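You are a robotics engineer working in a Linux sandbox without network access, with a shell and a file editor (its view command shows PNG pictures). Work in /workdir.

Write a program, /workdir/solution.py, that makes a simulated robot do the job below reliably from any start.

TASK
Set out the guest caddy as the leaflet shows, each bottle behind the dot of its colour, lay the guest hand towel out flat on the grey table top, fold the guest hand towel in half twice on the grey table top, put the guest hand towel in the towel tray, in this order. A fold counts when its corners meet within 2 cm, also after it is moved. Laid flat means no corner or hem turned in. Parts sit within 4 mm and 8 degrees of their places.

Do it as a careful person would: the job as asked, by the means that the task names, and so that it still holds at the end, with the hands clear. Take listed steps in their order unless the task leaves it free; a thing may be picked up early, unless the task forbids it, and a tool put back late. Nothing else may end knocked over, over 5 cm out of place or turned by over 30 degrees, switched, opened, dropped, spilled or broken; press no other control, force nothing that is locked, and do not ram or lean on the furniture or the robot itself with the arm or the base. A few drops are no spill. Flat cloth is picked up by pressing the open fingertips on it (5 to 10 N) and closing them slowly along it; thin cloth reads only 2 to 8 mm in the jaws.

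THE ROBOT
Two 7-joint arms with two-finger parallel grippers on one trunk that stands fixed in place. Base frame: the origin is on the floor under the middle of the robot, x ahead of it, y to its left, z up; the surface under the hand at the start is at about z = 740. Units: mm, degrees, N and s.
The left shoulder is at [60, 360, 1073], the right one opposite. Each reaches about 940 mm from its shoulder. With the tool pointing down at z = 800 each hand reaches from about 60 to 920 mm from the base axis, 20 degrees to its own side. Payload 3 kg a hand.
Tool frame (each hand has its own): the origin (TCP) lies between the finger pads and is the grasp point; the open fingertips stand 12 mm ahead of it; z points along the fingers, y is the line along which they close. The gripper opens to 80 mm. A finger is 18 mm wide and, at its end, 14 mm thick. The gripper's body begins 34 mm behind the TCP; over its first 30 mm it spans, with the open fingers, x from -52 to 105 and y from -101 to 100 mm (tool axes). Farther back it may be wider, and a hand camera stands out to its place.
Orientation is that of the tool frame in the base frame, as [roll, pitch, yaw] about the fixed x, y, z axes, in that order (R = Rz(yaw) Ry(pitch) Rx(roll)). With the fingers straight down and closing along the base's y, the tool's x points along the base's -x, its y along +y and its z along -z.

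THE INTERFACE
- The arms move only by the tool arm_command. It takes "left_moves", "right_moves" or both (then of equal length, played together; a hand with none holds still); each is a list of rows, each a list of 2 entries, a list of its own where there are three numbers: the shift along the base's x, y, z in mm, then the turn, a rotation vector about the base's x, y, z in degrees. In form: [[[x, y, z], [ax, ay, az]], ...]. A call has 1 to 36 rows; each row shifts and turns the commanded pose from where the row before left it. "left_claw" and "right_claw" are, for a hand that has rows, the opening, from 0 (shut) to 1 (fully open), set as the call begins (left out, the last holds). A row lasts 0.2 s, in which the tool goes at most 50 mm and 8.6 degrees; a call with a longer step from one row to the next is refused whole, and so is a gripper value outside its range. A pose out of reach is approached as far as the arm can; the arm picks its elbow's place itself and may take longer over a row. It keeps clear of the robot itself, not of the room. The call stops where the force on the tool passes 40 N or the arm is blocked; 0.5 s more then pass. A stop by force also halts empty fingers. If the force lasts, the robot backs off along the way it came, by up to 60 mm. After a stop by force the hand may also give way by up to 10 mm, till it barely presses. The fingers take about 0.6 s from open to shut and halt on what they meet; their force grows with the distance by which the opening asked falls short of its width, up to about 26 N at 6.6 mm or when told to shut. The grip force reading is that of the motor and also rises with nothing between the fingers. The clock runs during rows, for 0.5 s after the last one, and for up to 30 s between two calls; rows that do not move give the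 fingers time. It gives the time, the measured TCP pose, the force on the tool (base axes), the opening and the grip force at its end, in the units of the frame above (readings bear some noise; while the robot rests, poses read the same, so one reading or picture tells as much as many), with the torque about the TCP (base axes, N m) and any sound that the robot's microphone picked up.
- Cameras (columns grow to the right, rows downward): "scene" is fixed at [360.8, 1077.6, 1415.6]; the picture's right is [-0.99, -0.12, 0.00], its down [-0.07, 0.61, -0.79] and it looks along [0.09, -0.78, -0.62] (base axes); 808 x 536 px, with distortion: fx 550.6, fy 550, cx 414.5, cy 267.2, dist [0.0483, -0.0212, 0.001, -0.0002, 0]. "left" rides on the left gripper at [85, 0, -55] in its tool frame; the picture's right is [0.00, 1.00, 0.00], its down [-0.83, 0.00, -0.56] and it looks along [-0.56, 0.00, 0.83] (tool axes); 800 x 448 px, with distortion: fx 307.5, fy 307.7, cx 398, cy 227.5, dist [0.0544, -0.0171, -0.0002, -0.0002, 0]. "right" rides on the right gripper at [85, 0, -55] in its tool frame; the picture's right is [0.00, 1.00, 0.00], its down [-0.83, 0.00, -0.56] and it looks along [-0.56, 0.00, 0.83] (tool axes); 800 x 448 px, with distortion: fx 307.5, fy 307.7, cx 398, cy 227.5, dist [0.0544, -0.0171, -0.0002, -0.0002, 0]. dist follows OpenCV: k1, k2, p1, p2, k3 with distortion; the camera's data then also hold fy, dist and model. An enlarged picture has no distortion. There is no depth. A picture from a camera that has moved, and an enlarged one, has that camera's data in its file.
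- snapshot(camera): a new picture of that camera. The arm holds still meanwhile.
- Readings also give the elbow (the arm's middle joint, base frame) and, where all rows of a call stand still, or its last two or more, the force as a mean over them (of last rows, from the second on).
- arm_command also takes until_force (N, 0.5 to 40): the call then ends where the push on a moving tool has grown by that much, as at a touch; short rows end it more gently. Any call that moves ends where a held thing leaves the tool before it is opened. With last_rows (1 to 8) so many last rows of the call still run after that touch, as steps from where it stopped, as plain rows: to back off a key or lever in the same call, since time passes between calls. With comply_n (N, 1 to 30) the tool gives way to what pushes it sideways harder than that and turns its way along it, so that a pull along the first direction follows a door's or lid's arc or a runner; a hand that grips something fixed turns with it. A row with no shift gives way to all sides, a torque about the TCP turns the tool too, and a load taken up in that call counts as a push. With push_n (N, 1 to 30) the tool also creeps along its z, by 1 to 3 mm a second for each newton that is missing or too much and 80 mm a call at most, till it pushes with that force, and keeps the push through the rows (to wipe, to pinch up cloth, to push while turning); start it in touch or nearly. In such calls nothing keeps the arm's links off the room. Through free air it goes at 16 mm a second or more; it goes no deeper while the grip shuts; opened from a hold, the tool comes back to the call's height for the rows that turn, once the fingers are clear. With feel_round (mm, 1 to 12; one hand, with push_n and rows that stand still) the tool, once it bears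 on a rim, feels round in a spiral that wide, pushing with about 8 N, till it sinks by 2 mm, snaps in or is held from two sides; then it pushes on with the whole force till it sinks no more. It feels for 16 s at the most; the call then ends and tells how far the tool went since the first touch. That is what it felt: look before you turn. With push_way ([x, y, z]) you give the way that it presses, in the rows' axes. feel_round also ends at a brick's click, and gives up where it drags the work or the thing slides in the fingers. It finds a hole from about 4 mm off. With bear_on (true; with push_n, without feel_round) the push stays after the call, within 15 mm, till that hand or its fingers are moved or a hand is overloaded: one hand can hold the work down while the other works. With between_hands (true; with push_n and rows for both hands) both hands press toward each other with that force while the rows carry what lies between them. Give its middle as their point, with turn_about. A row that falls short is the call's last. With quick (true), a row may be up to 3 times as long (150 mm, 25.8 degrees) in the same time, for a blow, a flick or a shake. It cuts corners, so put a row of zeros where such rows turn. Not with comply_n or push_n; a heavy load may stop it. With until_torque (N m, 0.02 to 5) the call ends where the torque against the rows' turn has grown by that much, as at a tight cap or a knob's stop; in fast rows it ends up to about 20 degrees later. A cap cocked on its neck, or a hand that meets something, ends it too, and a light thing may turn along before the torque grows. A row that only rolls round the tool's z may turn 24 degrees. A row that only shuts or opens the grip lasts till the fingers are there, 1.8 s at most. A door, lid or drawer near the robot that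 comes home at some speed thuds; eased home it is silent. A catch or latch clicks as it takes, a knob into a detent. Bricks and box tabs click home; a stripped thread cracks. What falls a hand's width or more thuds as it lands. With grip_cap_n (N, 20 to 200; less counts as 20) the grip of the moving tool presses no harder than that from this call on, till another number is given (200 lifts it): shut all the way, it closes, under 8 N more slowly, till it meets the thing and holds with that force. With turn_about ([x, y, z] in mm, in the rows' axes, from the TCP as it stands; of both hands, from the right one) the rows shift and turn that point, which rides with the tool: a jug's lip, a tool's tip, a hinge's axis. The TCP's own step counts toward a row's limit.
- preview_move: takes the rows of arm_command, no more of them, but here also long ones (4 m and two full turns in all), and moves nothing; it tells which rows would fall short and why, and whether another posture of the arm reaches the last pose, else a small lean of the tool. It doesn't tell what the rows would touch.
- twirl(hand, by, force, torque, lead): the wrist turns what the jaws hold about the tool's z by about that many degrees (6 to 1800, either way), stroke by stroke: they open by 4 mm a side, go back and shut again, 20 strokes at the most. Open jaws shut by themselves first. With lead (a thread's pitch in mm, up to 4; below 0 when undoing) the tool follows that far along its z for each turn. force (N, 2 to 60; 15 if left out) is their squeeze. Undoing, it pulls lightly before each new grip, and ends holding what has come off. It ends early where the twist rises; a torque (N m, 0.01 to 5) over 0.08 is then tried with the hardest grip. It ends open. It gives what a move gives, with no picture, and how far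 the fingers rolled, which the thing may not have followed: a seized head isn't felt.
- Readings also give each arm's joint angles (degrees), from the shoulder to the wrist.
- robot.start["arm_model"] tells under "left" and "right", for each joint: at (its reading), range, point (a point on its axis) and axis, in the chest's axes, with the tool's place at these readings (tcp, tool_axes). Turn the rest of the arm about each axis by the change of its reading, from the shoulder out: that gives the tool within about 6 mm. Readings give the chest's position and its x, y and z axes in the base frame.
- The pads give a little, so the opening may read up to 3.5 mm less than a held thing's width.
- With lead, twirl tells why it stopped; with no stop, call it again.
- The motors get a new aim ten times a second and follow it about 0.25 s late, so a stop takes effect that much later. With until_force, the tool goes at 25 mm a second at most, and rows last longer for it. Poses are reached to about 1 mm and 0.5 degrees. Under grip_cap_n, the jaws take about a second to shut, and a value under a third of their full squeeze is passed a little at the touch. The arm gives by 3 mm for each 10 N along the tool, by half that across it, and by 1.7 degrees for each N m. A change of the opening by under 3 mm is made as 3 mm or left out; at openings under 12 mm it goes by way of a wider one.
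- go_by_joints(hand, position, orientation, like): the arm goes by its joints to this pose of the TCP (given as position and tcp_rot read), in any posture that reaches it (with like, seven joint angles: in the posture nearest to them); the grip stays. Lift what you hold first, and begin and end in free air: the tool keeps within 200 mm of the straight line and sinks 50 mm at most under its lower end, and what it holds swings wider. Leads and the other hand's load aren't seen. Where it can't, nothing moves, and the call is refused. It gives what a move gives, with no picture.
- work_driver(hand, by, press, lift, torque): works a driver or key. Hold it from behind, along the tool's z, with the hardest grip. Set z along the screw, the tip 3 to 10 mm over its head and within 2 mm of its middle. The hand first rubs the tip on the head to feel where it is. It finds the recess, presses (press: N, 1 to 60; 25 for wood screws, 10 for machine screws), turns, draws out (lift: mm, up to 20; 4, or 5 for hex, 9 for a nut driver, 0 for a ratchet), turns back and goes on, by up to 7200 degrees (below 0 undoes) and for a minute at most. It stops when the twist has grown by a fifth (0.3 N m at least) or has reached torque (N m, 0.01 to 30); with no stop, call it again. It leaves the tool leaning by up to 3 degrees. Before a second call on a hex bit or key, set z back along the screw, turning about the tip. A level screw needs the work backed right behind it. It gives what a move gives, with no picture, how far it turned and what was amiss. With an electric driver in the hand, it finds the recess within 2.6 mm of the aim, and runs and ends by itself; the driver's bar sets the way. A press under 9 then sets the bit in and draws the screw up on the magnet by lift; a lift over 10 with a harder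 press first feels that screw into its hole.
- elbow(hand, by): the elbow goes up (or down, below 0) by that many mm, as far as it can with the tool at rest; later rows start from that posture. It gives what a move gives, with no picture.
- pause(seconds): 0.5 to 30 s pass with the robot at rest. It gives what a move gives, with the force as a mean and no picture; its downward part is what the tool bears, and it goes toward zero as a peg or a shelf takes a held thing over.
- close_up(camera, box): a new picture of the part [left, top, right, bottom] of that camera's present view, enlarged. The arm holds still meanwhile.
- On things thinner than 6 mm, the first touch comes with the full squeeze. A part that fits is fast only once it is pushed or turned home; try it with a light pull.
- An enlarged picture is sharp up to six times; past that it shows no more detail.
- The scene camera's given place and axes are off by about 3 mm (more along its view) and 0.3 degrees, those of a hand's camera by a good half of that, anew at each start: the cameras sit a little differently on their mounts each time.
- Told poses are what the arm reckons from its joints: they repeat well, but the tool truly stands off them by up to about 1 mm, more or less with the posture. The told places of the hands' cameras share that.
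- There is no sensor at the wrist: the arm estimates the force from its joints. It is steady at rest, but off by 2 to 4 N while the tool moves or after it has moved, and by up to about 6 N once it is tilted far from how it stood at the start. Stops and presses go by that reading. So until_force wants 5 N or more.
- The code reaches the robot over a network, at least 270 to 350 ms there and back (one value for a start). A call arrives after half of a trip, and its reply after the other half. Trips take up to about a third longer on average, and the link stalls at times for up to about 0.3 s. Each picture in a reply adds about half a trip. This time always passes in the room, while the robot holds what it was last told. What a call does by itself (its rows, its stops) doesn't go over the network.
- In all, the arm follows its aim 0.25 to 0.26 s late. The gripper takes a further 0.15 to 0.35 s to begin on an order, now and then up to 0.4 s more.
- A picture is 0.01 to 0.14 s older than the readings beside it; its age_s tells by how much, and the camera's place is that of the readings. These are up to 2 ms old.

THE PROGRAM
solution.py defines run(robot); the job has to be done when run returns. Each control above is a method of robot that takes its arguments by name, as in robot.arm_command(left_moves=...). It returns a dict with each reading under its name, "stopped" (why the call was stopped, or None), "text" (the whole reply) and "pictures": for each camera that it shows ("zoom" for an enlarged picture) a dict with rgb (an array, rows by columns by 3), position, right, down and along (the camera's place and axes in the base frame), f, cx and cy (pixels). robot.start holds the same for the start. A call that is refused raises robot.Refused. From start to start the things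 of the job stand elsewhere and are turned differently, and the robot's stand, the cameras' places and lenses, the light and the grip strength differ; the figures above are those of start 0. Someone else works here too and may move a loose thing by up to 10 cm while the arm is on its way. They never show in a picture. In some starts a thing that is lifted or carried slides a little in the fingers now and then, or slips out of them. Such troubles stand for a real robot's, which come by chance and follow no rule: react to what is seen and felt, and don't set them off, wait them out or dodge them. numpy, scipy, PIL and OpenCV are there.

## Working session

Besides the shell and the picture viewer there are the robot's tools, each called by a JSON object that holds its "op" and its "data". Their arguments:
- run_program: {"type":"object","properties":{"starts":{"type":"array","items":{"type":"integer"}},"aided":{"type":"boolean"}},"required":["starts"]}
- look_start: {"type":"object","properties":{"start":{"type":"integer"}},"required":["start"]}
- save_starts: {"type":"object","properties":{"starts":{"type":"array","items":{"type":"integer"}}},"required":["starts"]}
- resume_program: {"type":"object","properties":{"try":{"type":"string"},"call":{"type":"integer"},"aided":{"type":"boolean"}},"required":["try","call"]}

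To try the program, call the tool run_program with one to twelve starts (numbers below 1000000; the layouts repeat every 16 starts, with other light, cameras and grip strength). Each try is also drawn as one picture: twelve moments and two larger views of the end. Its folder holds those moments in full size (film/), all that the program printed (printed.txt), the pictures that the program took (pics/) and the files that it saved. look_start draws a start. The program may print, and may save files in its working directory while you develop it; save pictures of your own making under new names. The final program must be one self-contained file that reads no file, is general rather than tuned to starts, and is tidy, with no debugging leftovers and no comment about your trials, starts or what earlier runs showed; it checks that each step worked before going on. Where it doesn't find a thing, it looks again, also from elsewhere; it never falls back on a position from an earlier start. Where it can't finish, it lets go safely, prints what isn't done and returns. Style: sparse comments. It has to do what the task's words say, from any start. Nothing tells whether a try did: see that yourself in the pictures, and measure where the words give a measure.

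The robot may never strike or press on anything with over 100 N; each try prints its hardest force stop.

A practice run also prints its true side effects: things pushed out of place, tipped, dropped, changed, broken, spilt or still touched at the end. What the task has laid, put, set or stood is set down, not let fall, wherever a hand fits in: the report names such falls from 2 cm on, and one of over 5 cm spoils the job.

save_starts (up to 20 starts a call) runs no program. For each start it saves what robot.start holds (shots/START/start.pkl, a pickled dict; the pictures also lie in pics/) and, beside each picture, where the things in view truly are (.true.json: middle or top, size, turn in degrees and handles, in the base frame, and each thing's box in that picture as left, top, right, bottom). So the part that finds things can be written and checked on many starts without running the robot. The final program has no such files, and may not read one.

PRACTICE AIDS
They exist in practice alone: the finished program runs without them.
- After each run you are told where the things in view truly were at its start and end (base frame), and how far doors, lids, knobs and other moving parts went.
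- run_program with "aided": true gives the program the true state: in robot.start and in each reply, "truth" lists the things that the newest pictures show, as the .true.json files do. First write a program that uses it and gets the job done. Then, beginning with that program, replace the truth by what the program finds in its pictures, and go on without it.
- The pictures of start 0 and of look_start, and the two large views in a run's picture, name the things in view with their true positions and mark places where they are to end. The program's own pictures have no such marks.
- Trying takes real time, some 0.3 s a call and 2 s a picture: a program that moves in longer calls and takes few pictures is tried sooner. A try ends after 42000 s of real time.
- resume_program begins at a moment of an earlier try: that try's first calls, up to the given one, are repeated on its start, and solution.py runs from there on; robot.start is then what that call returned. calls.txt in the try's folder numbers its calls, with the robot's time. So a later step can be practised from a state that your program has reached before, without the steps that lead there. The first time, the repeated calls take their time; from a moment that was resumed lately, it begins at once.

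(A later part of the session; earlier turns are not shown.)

```bash
cd /workdir; cat src/d_bench.py src/e_caddy.py
```

```text
# ---------------------------------------------------------------- the table

PARKED = {hand: vec(330, 680 * SIDE[hand], 1080, 10 * SIDE[hand], 0, 0) for hand in HANDS}


def yaws(limit, step):
    return [turn(z=angle) for angle in range(-limit, limit + 1, step)]


class Bench:
    """What is known of the table and of the things on it."""

    def __init__(self, robot):
        self.arms = Arms(robot)
        self.eyes = Eyes(self.arms)
        self.parts = make_parts()
        self.caddy = self.leaflet = self.tray = self.edge = None
        self.rest = []
        self.cloth = np.zeros((0, 2))

    def headroom(self):
        """The height at which an empty hand passes over all parts."""
        return max([TABLE + 92] + [part.block(part.frame).top for part in self.parts if part.frame is not None]) + 60

    def park(self, hand):
        if norm((self.arms.pose(hand) - PARKED[hand])[:3]) > 30:
            self.arms.travel(hand, PARKED[hand], 980, gap=80)

    def look_at(self, xy, distance=450, hand=None):
        hand = hand or HANDS[int(xy[1] < 60)]
        poses = [looking(vec(xy, TABLE), distance, yaw, slant)
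                 for slant in (4, 16, 30, -8, -20) for yaw in (0, azimuth(hand, xy))]
        self.park(OTHER[hand])
        self.arms.travel(hand, min(poses, key=lambda pose: strain(hand, pose)), 980, gap=80)
        return self.eyes.look(hand)

    def bodies(self, but=None):
        return [body for part in self.parts if part is not but and part.frame is not None for body in part.bodies()]

    def spot_caddy(self, view, hidden=()):
        view, best = view.without(self.bodies() + list(hidden)), (0, 0, None)
        if self.caddy is not None:
            frame, score = fit(CADDY, self.caddy, [view], on_table(7, 2.5))
            best = score, 1, frame
        if best[0] < 0.5:
            spots = lattice((250, 850), (-900, 300), step=8)
            found = search(CADDY, [view], spots, TABLE, yaws(40, 5), on_table(10, 4), least=0.15)
            best = max([best] + found, key=lambda f: f[0])
        if best[0] < 0.42:
            return False
        for part in self.parts:
            if part.home:
                part.frame = best[2] @ np.linalg.inv(self.caddy) @ part.frame
        self.caddy = best[2]
        return True

    def spot_leaflet(self, views):
        spots = self.caddy[:2, 3] + lattice((80, 260), (-240, 240), step=7)
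        found = search(LEAFLET, views, spots, TABLE, yaws(16, 2), on_table(10, 2), least=0.15)
        if found and found[0][0] > 0.3:
            self.leaflet = found[0][2]

    def spot_edge(self, view):
        y = view.eye[1]
        found = search(TABLE_EDGE, [view], lattice((120, self.caddy[0, 3] - 70), (y, y), step=4), TABLE, [np.eye(3)],
                       [slide((1, 0, 0), 6), pivot((0, 0, 1), 2)], least=0.4, tries=1)
        if found and found[0][0] > 0.4:
            self.edge = found[0][2][0, 3]

    def spot_tray(self, views):
        found = search(TRAY, views, lattice((250, 850), (-150, 900), step=14), TABLE, yaws(90, 10), on_table(14, 6), 0.5)
        if found and found[0][0] > 0.22:
            self.tray = found[0][2]
            return True
        return False

    def spot_cloth(self, view):
        mask = cv2.morphologyEx(np.uint8(view.mask("purple")) & view.open, cv2.MORPH_OPEN, np.ones((15, 15)))
        points = view.onto(np.argwhere(mask[::4, ::4])[:, ::-1] * 4, TABLE + 12) if mask.any() else np.zeros((0, 2))
        self.cloth = np.unique((points / 20).round(), axis=0) * 20

    def get_bearings(self):
        views = itertools.chain(self.eyes.first.values(), (self.look_at(vec(520, y)) for y in (-300, -600, 0, 300)))
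        if not any(self.spot_caddy(view) for view in views):
            raise GiveUp("the caddy isn't found")
        views = [*self.eyes.first.values(), self.look_at(self.caddy[:2, 3] - (100, 0))]
        self.spot_caddy(views[-1])
        self.spot_edge(views[-1])
        self.spot_leaflet(views)
        self.spot_tray([self.eyes.first["left"], self.eyes.look("left")])
        return views[-1]

    def fixtures(self):
        """Blocks for the things that are to stay where they are."""
        yaw = heading(self.caddy[:, 0])
        blocks = [Block(carry(self.caddy, (x, y, 0)), TABLE + top, half, yaw) for x, y, top, half in (
            (0, 0, CADDY_FLOOR, (67, 125)), (32, 0, CADDY_PLATE, (35, 125)), (*DISH_SEAT, 14, (30, 47)))]
        front = self.caddy @ upright((95, 0), 0) if self.leaflet is None else self.leaflet
        blocks += [Block(carry(front, (97 + 12 * k, 0, 0)), TABLE + min(265, 24 * (k + 1) / LEAFLET_LEAN),
                         (97 - 12 * k, 340 if self.leaflet is None else 210), heading(front[:, 0])) for k in range(6)]
        if self.tray is not None:
            blocks.append(Block(self.tray[:3, 3], TABLE + 35, (131, 96), heading(self.tray[:, 0]), 14))
        return blocks + self.rest

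    def blocks(self, but=None):
        return self.fixtures() + [p.block(p.frame) for p in self.parts if p is not but and p.frame is not None]


# ---------------------------------------------------------------- the caddy

Plan = namedtuple("Plan", "cost hand pick place start goal")
HOVER, CARRY = 70.0, 125.0
NUDGES = [(0, 0), (0, 0), (0, 1), (0, -1), (1, 0.4), (-1, -0.4), (1, -0.8), (-1, 0.8)]
OUTLOOKS = [(-100, 0), (-60, -190), (-60, 190), (-220, 0), (-60, 450)]


class Caddy:
    def __init__(self, bench):
        self.bench, self.arms, self.eyes, self.parts = bench, bench.arms, bench.eyes, bench.parts
        self.brush, self.dish, self.soap = self.parts[4:]

    def read_dots(self, view):
        hues = view.hue[view.index(view.pixels(carry(self.bench.caddy, DOTS)))]
        order = min(itertools.permutations(range(3)),
                    key=lambda order: sum(abs(wrap(hues[i] - COLOURS[c][0])) for i, c in zip(order, BOTTLE_COLOURS)))
        for part, i in zip(self.parts, order):
            part.seat = vec(BOTTLE_HOLE_X, DOTS[i][1], CADDY_FLOOR)

    def seat(self, part):
        return self.bench.caddy @ rigid(np.eye(3), part.seat)

    # ---- seeing

    def taller(self, part):
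        top = part.block(part.frame).top
        return [body for p in self.parts if p.frame is not None and p.block(p.frame).top > top + 12 for body in p.bodies()]

    def refit(self, part, view, close=False):
        view = view.without(self.taller(part))
        frame, score = fit(part.shape, part.frame, [view], part.freedoms(part.frame, 8), part.middle())
        if close and part.strayed and score < 0.5:
            frame, score = fit(part.shape, frame, [view], part.leeway(frame), part.middle())
        good = score > 0.38 and (part.shape.matches(view, frame) > 0.5 or close and score > 0.45)
        part.frame, part.strayed = frame if good else None, part.strayed or not good
        return good

    def likely_spots(self):
        middle = self.bench.caddy[:2, 3]
        spots = lattice(((self.bench.edge or 150) - 30, middle[0] + 130), (middle[1] - 350, middle[1] + 620), step=4)
        if self.bench.leaflet is None:
            return spots
        local = carry(np.linalg.inv(self.bench.leaflet), at_height(spots, TABLE))
        return spots[(local[:, 0] < 0) | (np.abs(local[:, 1]) > 260)]

    def detect(self, part, view):
        """Finds a part that is still as it was laid ready."""
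        z, rotations = part.rests[0]
        found = search(part.shape, [view], self.likely_spots(), z, rotations, part.freedoms(rotations[0], 8)[:3])
        part.frame = next((frame for score, colour, frame in found if score > 0.45 and colour > 0.6), None)

    def recover(self, part, views):
        """Finds a part that may have fallen onto anything; that takes two views."""
        spots, best = self.likely_spots(), (0.47, None)
        colours = [probes[0][0] for probes in (part.shape.probes, part.shape.fallen)]
        shown = np.any([views[0].shows(colour, at_height(spots, TABLE + 30)) for colour in colours], 0)
        spots = spots[cKDTree(spots[shown]).query(spots, distance_upper_bound=part.height + 30)[0] < math.inf]
        for (z, rotations), lift in itertools.product(part.rests, (0, 10, 30)):
            for *_, frame in search(part.shape, views, spots, z + lift, rotations, on_table(6, 5), 0.6, 2):
                for roll in (0, -110, 110) if part is self.brush else (0,):
                    rolled = frame @ upright((0, 0), 0, roll)
                    middle = carry(rolled, (0, 0, part.height / 2))
                    rolled, score = fit(part.shape, rolled, views, part.leeway(rolled), middle)
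                    if score > best[0] and min(part.shape.matches(view, rolled) for view in views) > 0.35:
                        best = score, rolled
        part.frame = best[1]
        if part.frame is not None:
            part.frame[2, 3] += max(0, TABLE - carry(part.frame, part.outline())[:, 2].min())

    def note_rest(self):
        frame = self.brush.frame
        if frame is not None and not stands(frame) and abs(frame[2, 3] - 757) < 3 and frame[2, 1] > 0.8:
            self.bench.rest = [Block(carry(frame, (0, 0, z)), TABLE + top, (half, 16), heading(frame[:, 2]))
                               for z, top, half in ((60, 6, 40), (27, 18, 7), (93, 18, 7))]

    def survey(self, wanted, view=None):
        """Brings the places of the loose parts up to date; looks from more places for the wanted one."""
        views = []
        for shift in OUTLOOKS:
            views.append(view or self.bench.look_at(self.bench.caddy[:2, 3] + shift))
            view, loose = None, [part for part in self.parts if not part.home]
            if len(views) == 1:
                self.bench.spot_caddy(views[0])
                self.bench.spot_cloth(views[0])
                for part in loose:
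                    if part.frame is not None:
                        self.refit(part, views[0])
            for part in [part for part in loose if part.frame is None]:
                if not part.strayed:
                    self.detect(part, views[-1])
                for earlier in views[:-1]:
                    if part.frame is None and (part is wanted or part.strayed and len(views) == 2):
                        self.recover(part, [earlier, views[-1]])
            if wanted.frame is not None and (len(views) > 1 or all(part.frame is not None for part in loose)):
                break
        self.note_rest()

    def is_home(self, part, view):
        seat = self.seat(part) @ upright((0, 0), -2 * (part is self.soap))
        frame, score = fit(part.shape, seat, [view], part.freedoms(seat, 4) + [slide((0, 0, 1), 2)])
        error = frame[:3, 3] - seat[:3, 3]
        part.home = score > 0.3 and norm(error[:2]) < 4 and abs(error[2]) < 5
        part.frame = seat if part.home else None
        return part.home

    def see_brush_in_hole(self, view, yaw):
        """It may lean there."""
        frame = self.seat(self.brush) @ upright((0, 0), 0, yaw)
        frame, score = fit(BRUSH, frame, [view], [pivot(axis, 7) for axis in np.eye(3)[:2]], carry(frame, (0, 0, 13)))
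        return frame if score > 0.28 else None

    # ---- planning

    def holds(self, hand, part, frame, grip, gap, blocks):
        """(cost, pose, frame) for each way to hold the part there with this grip."""
        found = []
        for angle in part.turns:
            turned = frame @ upright((0, 0), 0, angle)
            pose = pose_of(hand, turned @ grip)
            cost = strain(hand, pose) + strain(hand, moved(pose, z=HOVER)) + 0.05 * norm(pose[4:])
            if cost < math.inf and norm(pose[4:]) < 88:
                cost += crowding(pose, gap, blocks, [part.block(frame)])
                found.append((cost, pose, turned))
        return [hold for hold in found if hold[0] < math.inf]

    def options(self, part, start, goals, blocks):
        found = []
        for hand, (extra, grip) in itertools.product(HANDS, part.grips):
            picks = self.holds(hand, part, start, grip, part.spread, blocks)
            if not picks:
                continue
            places = [hold for goal in goals for hold in self.holds(hand, part, goal, grip, part.width + 9, blocks)]
            yaw = self.arms.pose(hand)[3]
            plans = [Plan(extra + first + second + 0.03 * abs(pick[3] - place[3]) + 0.02 * abs(pick[3] - yaw)
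                          + 30 * (hand == "left"), hand, pick, place, start, goal)
                     for first, pick, _ in picks for second, place, goal in places]
            found += sorted(plans, key=lambda plan: plan.cost)[:3]
        return sorted(found, key=lambda plan: plan.cost)

    def checked(self, plans):
        for plan in plans[:10]:
            hand, hover = plan.hand, moved(plan.pick, z=HOVER)
            self.bench.park(OTHER[hand])
            path = self.arms.route(hand, self.arms.pose(hand), hover, self.bench.headroom()) + [plan.pick]
            path += self.arms.route(hand, plan.pick, plan.place, max(plan.pick[2], plan.place[2]) + HOVER)
            if self.arms.can_follow({hand: path}):
                return plan
        return None

    def free_frames(self, part, blocks):
        """Frames on the open table from which the part can be put into the caddy."""
        middle, edge = self.bench.caddy[:2, 3], self.bench.edge or 390
        spots = lattice((edge + 80, middle[0] + 60), (middle[1] - 260, middle[1] + 360), step=30)
        room = np.min([block.beside(spots) for block in blocks], 0)
        ease = np.minimum(room, 75) - 0.3 * np.abs(norm(spots - SHOULDER["right"][:2], axis=1) - 520).clip(130)
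        frames, chosen = [], []
        for spot in spots[np.argsort(-ease)]:
            if len(chosen) < 6 and all(norm(spot - other) > 55 for other in chosen):
                chosen.append(spot)
                if part is self.brush:
                    frames += [self.squared(part, rigid(lying(a), vec(spot - 84 * way(a), TABLE + 5.7)), part.frame)
                               for a in range(0, 360, 30)]
                else:
                    frames += [upright(spot, TABLE, a) for a in range(0, 180, 180 if part.round else 45)]
        rated = []
        for frame in frames:
            points = carry(frame, part.outline())
            clear = min(points[:, 0].min() - edge - 40, *(block.distance(points) for block in blocks))
            plans = self.options(part, frame, self.seats(part), blocks) if clear > 10 else []
            rated += [(plans[0].cost - min(clear, 25), frame)] if plans else []
        return [frame for _, frame in sorted(rated, key=lambda r: r[0])[:8]]

    def squared(self, part, frame, like):
        """The jaws roll a lying brush onto its back or its side, whichever is nearer."""
        if part is not self.brush or stands(frame):
            return frame
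        roll, wanted = (math.degrees(math.atan2(f[2, 0], f[2, 1])) for f in (frame, like))
        return frame @ upright((0, 0), 0, 90 * np.clip(round(wanted / 90), -1, 1) - roll)

    def seats(self, part):
        on_its_side = part is self.brush and abs(part.frame[2, 0]) > 0.7
        return [self.seat(part) @ upright((0, 0), 0, yaw) for yaw in range(0, 360, 90 if on_its_side else 360)]

    def obstacles(self, part):
        return self.bench.blocks(part) + [Heap(self.bench.cloth, TABLE + 20, 9)]

    def plan(self, part):
        """A plan, and whether it ends in the caddy or on a better spot of the table."""
        start, blocks = self.squared(part, part.frame, part.frame), self.obstacles(part)
        plan = self.checked(self.options(part, start, self.seats(part), blocks))
        if plan:
            return plan, True
        return self.checked(self.options(part, start, self.free_frames(part, blocks), blocks)), False

    def carrying_height(self, part, hand, goal, held):
        """As low as leaves room under the part and round the hand all the way."""
        start, blocks = self.arms.pose(hand), self.obstacles(part)
        for height in max(start[2], goal[2] + part.rim + 22) + np.arange(0, CARRY, 20):
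            path = [pose for pose in self.arms.route(hand, moved(start, z=height - start[2]), goal, height)
                    if pose[2] >= height]
            path = np.vstack([np.linspace(a, b, 10) for a, b in zip([moved(start, z=height - start[2])] + path, path)])
            points = np.vstack([carry(frame_of(pose) @ held, part.outline()) for pose in path]) - (0, 0, 14)
            if (min(block.distance(points) for block in blocks) > 6
                    and all(crowding(pose, part.width, blocks) < 10 for pose in path)):
                break
        return height

    # ---- handling

    def grasp(self, part, hand, pose):
        arms = self.arms
        arms.move(hand, moved(pose, z=45), moved(pose, z=45), moved(pose, z=45), gap=part.spread)
        arms.move(hand, pose, step=8, until_force=10)
        if arms.pose(hand)[2] < pose[2] + 3:
            arms.settle(hand, pose)
            arms.hold([hand], gap=0, grip_cap_n=20)
            if self.holding(part, hand):
                return True
        self.let_go(hand)
        return False

    def pick(self, part, plan):
        self.arms.travel(plan.hand, moved(plan.pick, z=HOVER), self.bench.headroom(), gap=80)
        if not self.refit(part, self.eyes.look(plan.hand), close=True):
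            return False
        shift = self.squared(part, part.frame, plan.start) @ np.linalg.inv(plan.start)
        part.frame, part.strayed = None, True
        return self.grasp(part, plan.hand, pose_of(plan.hand, shift @ frame_of(plan.pick)))

    def holding(self, part, hand):
        return 0.5 * part.width < self.arms.gap(hand) < part.width + 7

    def let_go(self, hand):
        self.arms.hold([hand], gap=max(self.arms.gap(hand), 0) + 9)
        pose = self.arms.pose(hand)
        if norm(pose[4:]) > 45:
            pose[:3] -= 32 * axes(pose)[:, 2]
        self.arms.move(hand, pose, moved(pose, z=85 - 0.5 * norm(pose[4:])), step=25)
        self.arms.hold([hand], gap=80)

    def gauge(self, part, hand, held, view):
        """The part's frame in the tool's, as this picture shows it; None if it doesn't."""
        tool = self.arms.frame(hand)
        x, y, z = tool[:3, :3].T
        best = 0.22, None
        for slip, swing in ((0, 4), (0, 20), (12, 12), (22, 12))[:2 + 2 * (part.height > 50)]:
            freedoms = [slide(x, 4), slide(z, 7 if slip else 4), pivot(y, swing), slide(y, 1.5)]
            freedoms += [pivot(x, min(swing + 2, 8))] * (part in (self.dish, self.soap))
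            frame, score = fit(part.shape, upright((0, 0), -slip) @ tool @ held, [view], freedoms, tool[:3, 3])
            if score > best[0] + 0.08:
                best = score, np.linalg.inv(tool) @ frame
            if score > 0.55:
                break
        return best[1]

    def gauge_brush(self, hand, held):
        """The held brush is seen end-on by its own hand's camera, so the other one looks at it."""
        arms, other = self.arms, OTHER[hand]
        shown = vec(540, 170 * SIDE[hand], 1040, -180 * SIDE[hand], 60, 0)
        if not arms.travel(hand, shown, 1020, step=40) and not self.holding(self.brush, hand):
            return None
        middle = carry(arms.frame(hand) @ held, (0, 0, 90))
        arms.travel(other, looking(middle, 370, 90 * SIDE[hand], 64), 1080)
        seen = self.gauge(self.brush, hand, held, self.eyes.look(other))
        self.bench.park(other)
        if seen is None:
            return None
        slip = carry(held @ np.linalg.inv(seen), np.zeros(3))
        return rigid(seen[:3, :3], seen[:3, 3] + seen[:3, :3] @ held[:3, :3].T @ slip * (norm(slip) < 4.5))

    def aim(self, part, hand, held):
        """Looks at the held part and the caddy under it; gives the part's frame in the tool's."""
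        view = self.eyes.look(hand)
        if part is not self.brush:
            held = self.gauge(part, hand, held, view)
        if held is not None:
            tool = self.arms.frame(hand)
            hidden = part.bodies(tool @ held)
            if part is self.brush:
                frame, score = fit(CADDY, self.bench.caddy, [view.without(hidden + self.bench.bodies())],
                                   [slide(vec(unit(tool[:2, 1]), 0), 4)])
                self.bench.caddy = frame if score > 0.3 else self.bench.caddy
            else:
                self.bench.spot_caddy(view, hidden)
        return held

    def lower(self, hand, pose, force=6):
        """Gives the height above the pose at which the hand came to a stop."""
        self.arms.move(hand, moved(pose, z=-2), step=4, until_force=force)
        return self.arms.pose(hand)[2] - pose[2]

    def stir(self, hand, pose, rim):
        """Sinks in small circles, so that the part finds the way in by itself."""
        self.arms.move(hand, *[moved(pose, 1.7 * way(60 * k), rim + 2 - k / 5) for k in range(30)], until_force=9)

    def insert(self, part, plan, held):
        arms, hand = self.arms, plan.hand
        place = np.linalg.inv(self.bench.caddy) @ plan.goal
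        if part is self.brush and not stands(plan.start):
            held = self.gauge_brush(hand, held)
        for attempt, nudge in enumerate([(0, 0)] * 2 + NUDGES):
            if held is not None and 0 < attempt < 4 and self.holding(part, hand):
                held = self.aim(part, hand, held)
            if held is None or not self.holding(part, hand):
                return False
            pose = pose_of(hand, self.bench.caddy @ place @ np.linalg.inv(held))
            pose = moved(pose, vec(nudge) * (1.0 if part is self.dish else 2.8))
            above = moved(pose, z=part.rim + (25, 14, 7)[min(attempt, 2)])
            if norm((arms.pose(hand) - pose)[:2]) > 15:
                height = self.carrying_height(part, hand, pose, held)
                if not arms.travel(hand, moved(pose, z=height - pose[2]), height, step=30) or attempt:
                    continue
            if attempt == 0:
                continue
            arms.move(hand, moved(above, z=max(arms.pose(hand)[2] - above[2], 0)), above, above, step=30)
            arms.settle(hand, above)
            if attempt > 1:
                if part is self.dish:
                    self.stir(hand, pose, part.rim)
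                short = self.lower(hand, pose)
                if 3 < short < part.rim - 6 or short > part.rim + 4:
                    short = self.lower(hand, pose, 9)
                if short < (6 if part is self.soap else 3.5):
                    return True
                arms.move(hand, above)
        return False

    def set_down(self, part, hand, pose, held):
        self.arms.travel(hand, moved(pose, z=35), self.carrying_height(part, hand, moved(pose, z=20), held), step=30)
        self.lower(hand, pose, 8)

    def right_brush(self, yaw=0.0):
        """Looks at the brush in its hole from above, and sets it upright by its head where it needs that."""
        arms, brush = self.arms, self.brush
        brush.frame, brush.home = self.seat(brush), False
        for tries_left in range(4, -1, -1):
            plan = self.checked(self.options(brush, self.seat(brush), [self.seat(brush)], self.obstacles(brush)))
            if not plan:
                break
            arms.travel(plan.hand, moved(plan.pick, z=HOVER), self.bench.headroom(), gap=80)
            view = self.eyes.look(plan.hand)
            self.bench.spot_caddy(view)
            brush.frame, seat = self.see_brush_in_hole(view, yaw), self.seat(brush)
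            if brush.frame is None:
                break
            brush.home = norm((brush.middle() - seat[:3, 3])[:2]) < 3 and abs(yaw) < 20 or not tries_left
            if brush.home:
                break
            plan = self.checked(self.options(brush, brush.frame, [seat], self.obstacles(brush)))
            if plan and arms.travel(plan.hand, moved(plan.pick, z=HOVER)) and self.grasp(brush, plan.hand, plan.pick):
                arms.move(plan.hand, moved(plan.pick, z=2), moved(plan.place, z=2), step=5)
                arms.settle(plan.hand, plan.place)
                self.let_go(plan.hand)
                yaw = 0.0

    def put_in(self, part):
        plan, direct = self.plan(part)
        if not plan or not self.pick(part, plan):
            return plan is not None
        arms, hand, caddy = self.arms, plan.hand, self.bench.caddy
        taken, held = arms.pose(hand), np.linalg.inv(frame_of(plan.place)) @ plan.goal
        arms.move(hand, moved(taken, z=25), step=12)
        done = direct and self.insert(part, plan, held)
        if not done and self.holding(part, hand):
            self.set_down(part, hand, taken if direct else plan.place, held)
        self.let_go(hand)
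        if done and part is self.brush:
            self.right_brush(heading((np.linalg.inv(caddy) @ plan.goal)[:, 0]))
        elif done:
            view = self.eyes.look(hand)
            self.bench.spot_caddy(view, part.bodies(self.seat(part)))
            self.is_home(part, view)
        return True

    def set_out(self, view=None):
        for part in self.parts:
            for _ in range(8):
                if part.home or part is self.soap and not self.dish.home:
                    break
                self.survey(part, view)
                view = None
                if part.frame is None or not self.put_in(part):
                    break
        return [part.name for part in self.parts if not part.home]
```

```bash
cd /workdir; cat dev/dbg.py dev/c3.py dev/c4.py dev/lg.sh; cat dev/tw.py; wc dev/lib2.py dev/e8.py dev/e9.py dev/fake.py
```

```text
import time
np.set_printoptions(suppress=True,precision=1,linewidth=200)
def log(*a):
    with open('log.txt','a') as f: f.write(' '.join(map(str,a))+'\n')
class Spy:
    def __init__(s,r): s._r=r; s.start=r.start; s.Refused=r.Refused; s.truth={}; s.n=0; s.t=0; s.note(r.start)
    def note(s,r):
        for t in r.get('truth') or []:
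            if 'centre' in t or t['name']=='grey table top': s.truth[t['name']]=t
        s.seen=[t['name'] for t in r.get('truth') or []]
    def __getattr__(s,n):
        f=getattr(s._r,n)
        def g(**k):
            try: r=f(**k)
            except s.Refused as e:
                log('  REFUSED',n,e); raise
            s.n+=1; s.t=r.get('t',s.t)
            if 'pictures' in r and r['pictures']:
                s.note(r)
                if r.get('truth'):
                    import json; json.dump(r['truth'],open(f'truth_{s.n:03d}.json','w'))
            if n=='preview_move':
                if 'every row is' not in r['text']: log('  PREVIEW',s.n,r['text'][:260])
            elif r.get('stopped'): log('  STOP',s.n,s.t,r['stopped'][:160])
            for a in r:
                if 'out of reach' in a: log('  SHORT',s.n,s.t,a,r[a])
            return r
        return g

def guarded(f):
    def run(robot):
        global SPY
        SPY=Spy(robot)
        try: f(SPY)
        except Exception:
            import traceback; log('CRASH',traceback.format_exc()[-900:])
    return run
NAMES={'green bottle':'guest shampoo bottle','yellow bottle':'guest conditioner bottle','pink bottle':'guest lotion bottle','beaker':'guest beaker','toothbrush':'guest toothbrush','soap dish':'guest soap dish','soap':'guest soap'}
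SPY=None
def short(a):
    if isinstance(a,Part): return a.name
    if isinstance(a,Plan): return f'Plan({a.cost:.0f} {a.hand} {a.pick.round()} {a.place.round()})'
    if isinstance(a,np.ndarray) and a.shape==(4,4): return f'F{a[:3,3]}{Rotation.from_matrix(a[:3,:3]).as_euler("xyz",degrees=True)}'
    if isinstance(a,(View,Shape)): return '.'
    if isinstance(a,(list,tuple)): return '['+' '.join(map(short,a[:4]))+']'
    if isinstance(a,(float,np.floating)): return f'{a:.2f}'
    return str(a)
def tr(n):
    t=SPY.truth.get(NAMES.get(n,n)); return t and f"T{t['centre'][:2]} z{t['foot_top_z'][0]} tilt{t['tilt']} yaw{t['yaw']}"+('' if NAMES.get(n,n) in SPY.seen else '?')
LAST=[]
_fit=fit
def fit(*a,**k):
    r=_fit(*a,**k); LAST.append(round(r[1],2)); return r
def trace(cls,name,extra=lambda s,*a:'',args=True):
    f=getattr(cls,name)
    def g(s,*a,**k):
        n=len(LAST); t0=time.process_time(); r=f(s,*a,**k); dt=time.process_time()-t0
        log(SPY.n,SPY.t,name,*(short(x) for x in a if args or isinstance(x,Part)),'->',short(r),LAST[n:][:5] or '',extra(s,*a),f'cpu{dt:.0f}' if dt>2 else ''); return r
    setattr(cls,name,g)
def err(s,p,*a):
    t=SPY.truth.get(NAMES[p.name]); return 'None '+str(tr(p.name)) if p.frame is None or not t else f'err{p.middle()-t["centre"]}'
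def trace_caddy():
    trace(Caddy,'detect',err); trace(Caddy,'recover',err); trace(Caddy,'carrying_height',args=False); trace(Caddy,'see_brush_in_hole',lambda s,*a:tr('toothbrush')); trace(Caddy,'plan'); trace(Caddy,'pick',lambda s,p,pl:f'gap {s.arms.gap(pl.hand)} {tr(p.name)}',False)
    trace(Caddy,'gauge',lambda s,p,h,held,v:f'from {short(held)} gap {s.arms.gap(h)} {tr(p.name)}',False); trace(Caddy,'gauge_brush',args=False); trace(Caddy,'lower',args=False)
    trace(Caddy,'is_home',lambda s,p,v:f'{tr(p.name)} seat{s.seat(p)[:2,3]} caddy{s.bench.caddy[:2,3]} {tr("guest caddy")}'); trace(Caddy,'set_down',args=False); trace(Caddy,'set_out')
    trace(Bench,'get_bearings',lambda s:f'{short(s.caddy)} {short(s.leaflet)} {short(s.tray)} {s.edge}')
    f=Caddy.refit
    def refit(s,p,v,**k):
        r=f(s,p,v,**k)
        if not r or v.eye[2]<1100: log(SPY.n,'  refit',p.name,r,LAST[-1],err(s,p))
        return r
    Caddy.refit=refit
    f2=Bench.spot_caddy
    def sc(s,*a):
        n=len(LAST); r=f2(s,*a); t=SPY.truth.get('guest caddy')
        if len(LAST)>n+1 or LAST[-1]<.6: log(SPY.n,'  spot_caddy',r,LAST[n:],t and s.caddy is not None and s.caddy[:2,3]-t['centre'][:2])
        return r
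    Bench.spot_caddy=sc
import random
@guarded
def run(robot):
    trace_caddy(); rnd=random.SystemRandom()
    b=Bench(robot); c=Caddy(b); v=b.get_bearings(); c.read_dots(v)
    drops=set(rnd.choices([p.name for p in c.parts],[1,1,1,4,3,2,1],k=3)); log('DROPS',drops); ins=c.insert
    def insert(part,plan,held):
        if part.name in drops:
            drops.remove(part.name); a,h=b.arms,plan.hand
            z=c.carrying_height(part,h,plan.place,held) if part is not c.brush else rnd.uniform(800,900)
            p=a.pose(h); q=p+rnd.uniform(.2,.9)*(plan.place-p) if part is not c.brush else p+vec(rnd.uniform(0,60),rnd.uniform(0,60),0,0,0,0); q[2]=p[2]=z
            a.move(h,p,q,step=30); a.move(h,q+vec(8,3,0,0,0,0),q+vec(16,6,0,0,0,0),q+vec(24,9,0,0,0,0),gap=80); log(SPY.n,'DROPPED',part.name,q); return False
        return ins(part,plan,held)
    c.insert=insert
    c.set_out(v); b.look_at(b.caddy[:2,3]-(10,0),330)
    for p in c.parts:
        t=SPY.truth[NAMES[p.name]]; log('FINAL',p.name,p.home,vec(t['centre'][:2])-SPY.truth['guest caddy']['centre'][:2]-p.seat[:2],tr(p.name))
#!/bin/bash
# lg.sh RUN START PATTERN : condensed log lines
grep -v "STOP.*changed by as much\|FINAL\| detect .*err\| lower -> \(-\?[0-3]\.\)\|carrying_height\|spot_caddy True\|refit.*True" runs/$1_start$2/log.txt | sed 's/  */ /g; s/\[0\.[0-9., ]*\]//; s/; the commanded.*//' | grep -i "${3:-.}" | cut -c1-${4:-170}
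SG={'left':1,'right':-1}
def path(*ps): return {h:[p[h] for p in ps] for h in ps[0]}
def press(b,ps,gaps,force=10,rows=6):
    hs=list(ps)
    b.cmd(**{h+'_moves':[Z] for h in hs},**{h+'_claw':gaps[h]/80 for h in hs}) if len(set(gaps.values()))>1 else None
    b.go({h:[up(p,45),up(p,10),p] for h,p in ps.items()},claw=None if len(set(gaps.values()))>1 else gaps[hs[0]])
    b.still(hs,4,push_n=force); z=[(float(b.pose(h)[2].round(1)),b.last[h+'_contact_force']) for h in hs]
    b.still(hs,rows,gap=0,push_n=force,grip_cap_n=20)
    g=[b.last[h+'_finger_gap'] for h in hs]
    print('  PRESS',b.last['t'],z,[(float(b.pose(h)[2].round(1)),b.last[h+'_contact_force']) for h in hs],'->',g,[b.last[h+'_grip_force'] for h in hs])
    return min(g)>1
def pinch(b,pts,gap=80,inset=18,force=10,z0=747):
    ps={h:reach(h,A(c[:2])+dirv(bis)*inset,z0,goodyaw(h,c,bis),dirv(bis)) for h,(c,bis) in pts.items()}
    return press(b,ps,{h:gap for h in ps},force),ps
def bisect(C,i): return heading(unit(C[i-1]-C[i])+unit(C[(i+1)%4]-C[i]))
class Tow:
    def __init__(s,robot):
        s.L=layout(robot); random.seed(); s.b=Bot(robot); s.tab=[t for t in robot.start['truth'] if t['name']=='grey table top'][0]['top']
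        s.yc={9:20,6:15,11:-25,1:60,0:250,7:125,10:40,15:60,14:190,12:170}[s.L]; s.x0=max(s.tab[0]-340+45,370)
        s.look=campose((s.x0+100,s.yc),1170,0,22)
    def view(s,tag):
        b=s.b; b.go({'left':[up(b.pose('left'),50),s.look],'right':[up(b.pose('right'),50),P((450,s.yc-330),1000,45)]},claw=80); s.pic=b.snap('left'); return b.tw(tag)
    def drag(s):
        b,x0,yc=s.b,s.x0,s.yc
        t=b.tw('start'); m=A(t['centre'][:2]); C=A(t['own_corners'])[:,:2]
        b.go({'left':P((420,560),1050),'right':P((500,yc-100),950)})
        ok,p=pinch(b,{'right':(C[3],heading(m-C[3]))},40,20,6,751); p=p['right']
        q=P((x0+40,yc-150),762,45)
        b.move('right',up(p,60),(p+q)/2+A(60,0,130,0,0,0),up(q,60)+A(30,40,0,0,0,0),q,step=30)
        b.still('right',2,gap=50); b.move('right',up(q,80),step=30)
        return s.view('dragged')
    def hem(s,cs,u,d=30,roll=0,side=14,z=748,apart=0):
        b=s.b; g=d+16; (h1,c1),(h2,c2)=cs.items(); v=unit(c1-c2); ps={}
        for h,c,k in((h1,c1,1),(h2,c2,-1)):
            xy=c-v*k*side+u*(d-g/2); ps[h]=reach(h,xy,z,goodyaw(h,xy,heading(-v*k)),v,u*roll-v*k*apart)
        b.go({h:up(p,100) for h,p in ps.items()})
        return press(b,ps,{h:g for h in ps},6),ps
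    def lay(s,t):
        b,x0,yc=s.b,s.x0,s.yc
        C=A(t['own_corners'])[:,:2]; v=unit(C[2]-C[3]); u=A(v[1],-v[0])
        ok,ps=s.hem({'left':C[2],'right':C[3]},u)
        if not ok:
            b.still(BOTH,2,gap=50); return s.view('nopinch')
        def pair(x,z,w): return {h:reach(h,(x,yc+SG[h]*w),z,-SG[h]*90,A(1,0)) for h in BOTH}
        b.go({h:up(b.pose(h),60) for h in SH},step=30)
        xs=x0+445; w=132
        b.go(path(pair(x0+150,1020,122),pair(xs-150,1170,w),pair(xs,1170,w)),step=35); b.still(BOTH,4)
        b.go(path(pair(xs-45,1135,w),pair(xs-115,1085,w),pair(x0+180,925,w),pair(x0+45,785,w),pair(x0+12,750,w)),step=25)
        b.still(BOTH,3,gap=50)
        b.go({h:up(b.pose(h),100) for h in SH},step=25)
        return s.view('laid')
    def fold1(s,t,xf):
        b=s.b; C=A(t['own_corners'])[:,:2]; v=unit(C[2]-C[3]); u=A(v[1],-v[0])
        ok,ps=s.hem({'left':C[2],'right':C[3]},u)
        if not ok: return
        w=np.linalg.norm((ps['left']-ps['right'])[:2])/2-1
        def at(s_,z): return {h:reach(h,far+u*s_+v*w*SG[h],z,heading(u)-SG[h]*90,u) for h in BOTH}
        far=(C[0]+C[1])/2; back=np.clip(far[0]-xf,0,170)
        b.go(path(at(-385,790),at(-385,760+back+15)),step=25)
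        far=far-u*back
        b.go(path(at(-215,915)),step=25); b.snap('left'); b.snap('right'); t=b.tw('apex'); C=A(t['own_corners'])[:,:2]
        print('far pred',far); far=(C[0]+C[1])/2; v=unit(C[1]-C[0]); u=A(v[1],-v[0]); print('far',far,heading(u))
        b.go(path(at(-150,880),at(-60,800),at(-14,758)),step=25)
        b.still(BOTH,3,gap=50)
        b.go({h:up(b.pose(h),100) for h in SH},step=25)
        s.look=campose(far-u*150,1060,0,27)
        t=s.view('fold1'); C=A(t['own_corners'])[:,:2]
        print('ERR1','left',A((C[2]-C[1])@u,(C[2]-C[1])@v),'right',A((C[3]-C[0])@u,-(C[3]-C[0])@v))
        return t
    def cloud(s,z):
        pic=s.pic; rgb=pic['rgb'].astype(float)+5; m=np.median(rgb[:250].reshape(-1,3)[np.ptp(rgb[:250].reshape(-1,3),axis=1)<30],axis=0); rgb/=m
        M=((rgb[...,2]/rgb[...,1]>1.22)&(rgb[...,0]/rgb[...,1]>1.08)).astype(np.uint8); M=cv2.morphologyEx(M,cv2.MORPH_OPEN,np.ones((3,3)))
        c=max(cv2.findContours(M,cv2.RETR_EXTERNAL,cv2.CHAIN_APPROX_NONE)[0],key=cv2.contourArea).astype(float)
        n=cv2.undistortPoints(c,A([[pic['f'],0,pic['cx']],[0,pic['fy'],pic['cy']],[0,0,1]]),A(pic['dist'])).reshape(-1,2)
        r=n[:,:1]*A(pic['right'])+n[:,1:]*A(pic['down'])+A(pic['along']); return (A(pic['position'])+r*((z-pic['position'][2])/r[:,2:]))[:,:2]
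  101   383  5565 dev/lib2.py
   51   185  3400 dev/e8.py
   58   182  3517 dev/e9.py
   64   307  4237 dev/fake.py
  274  1057 16719 total
```

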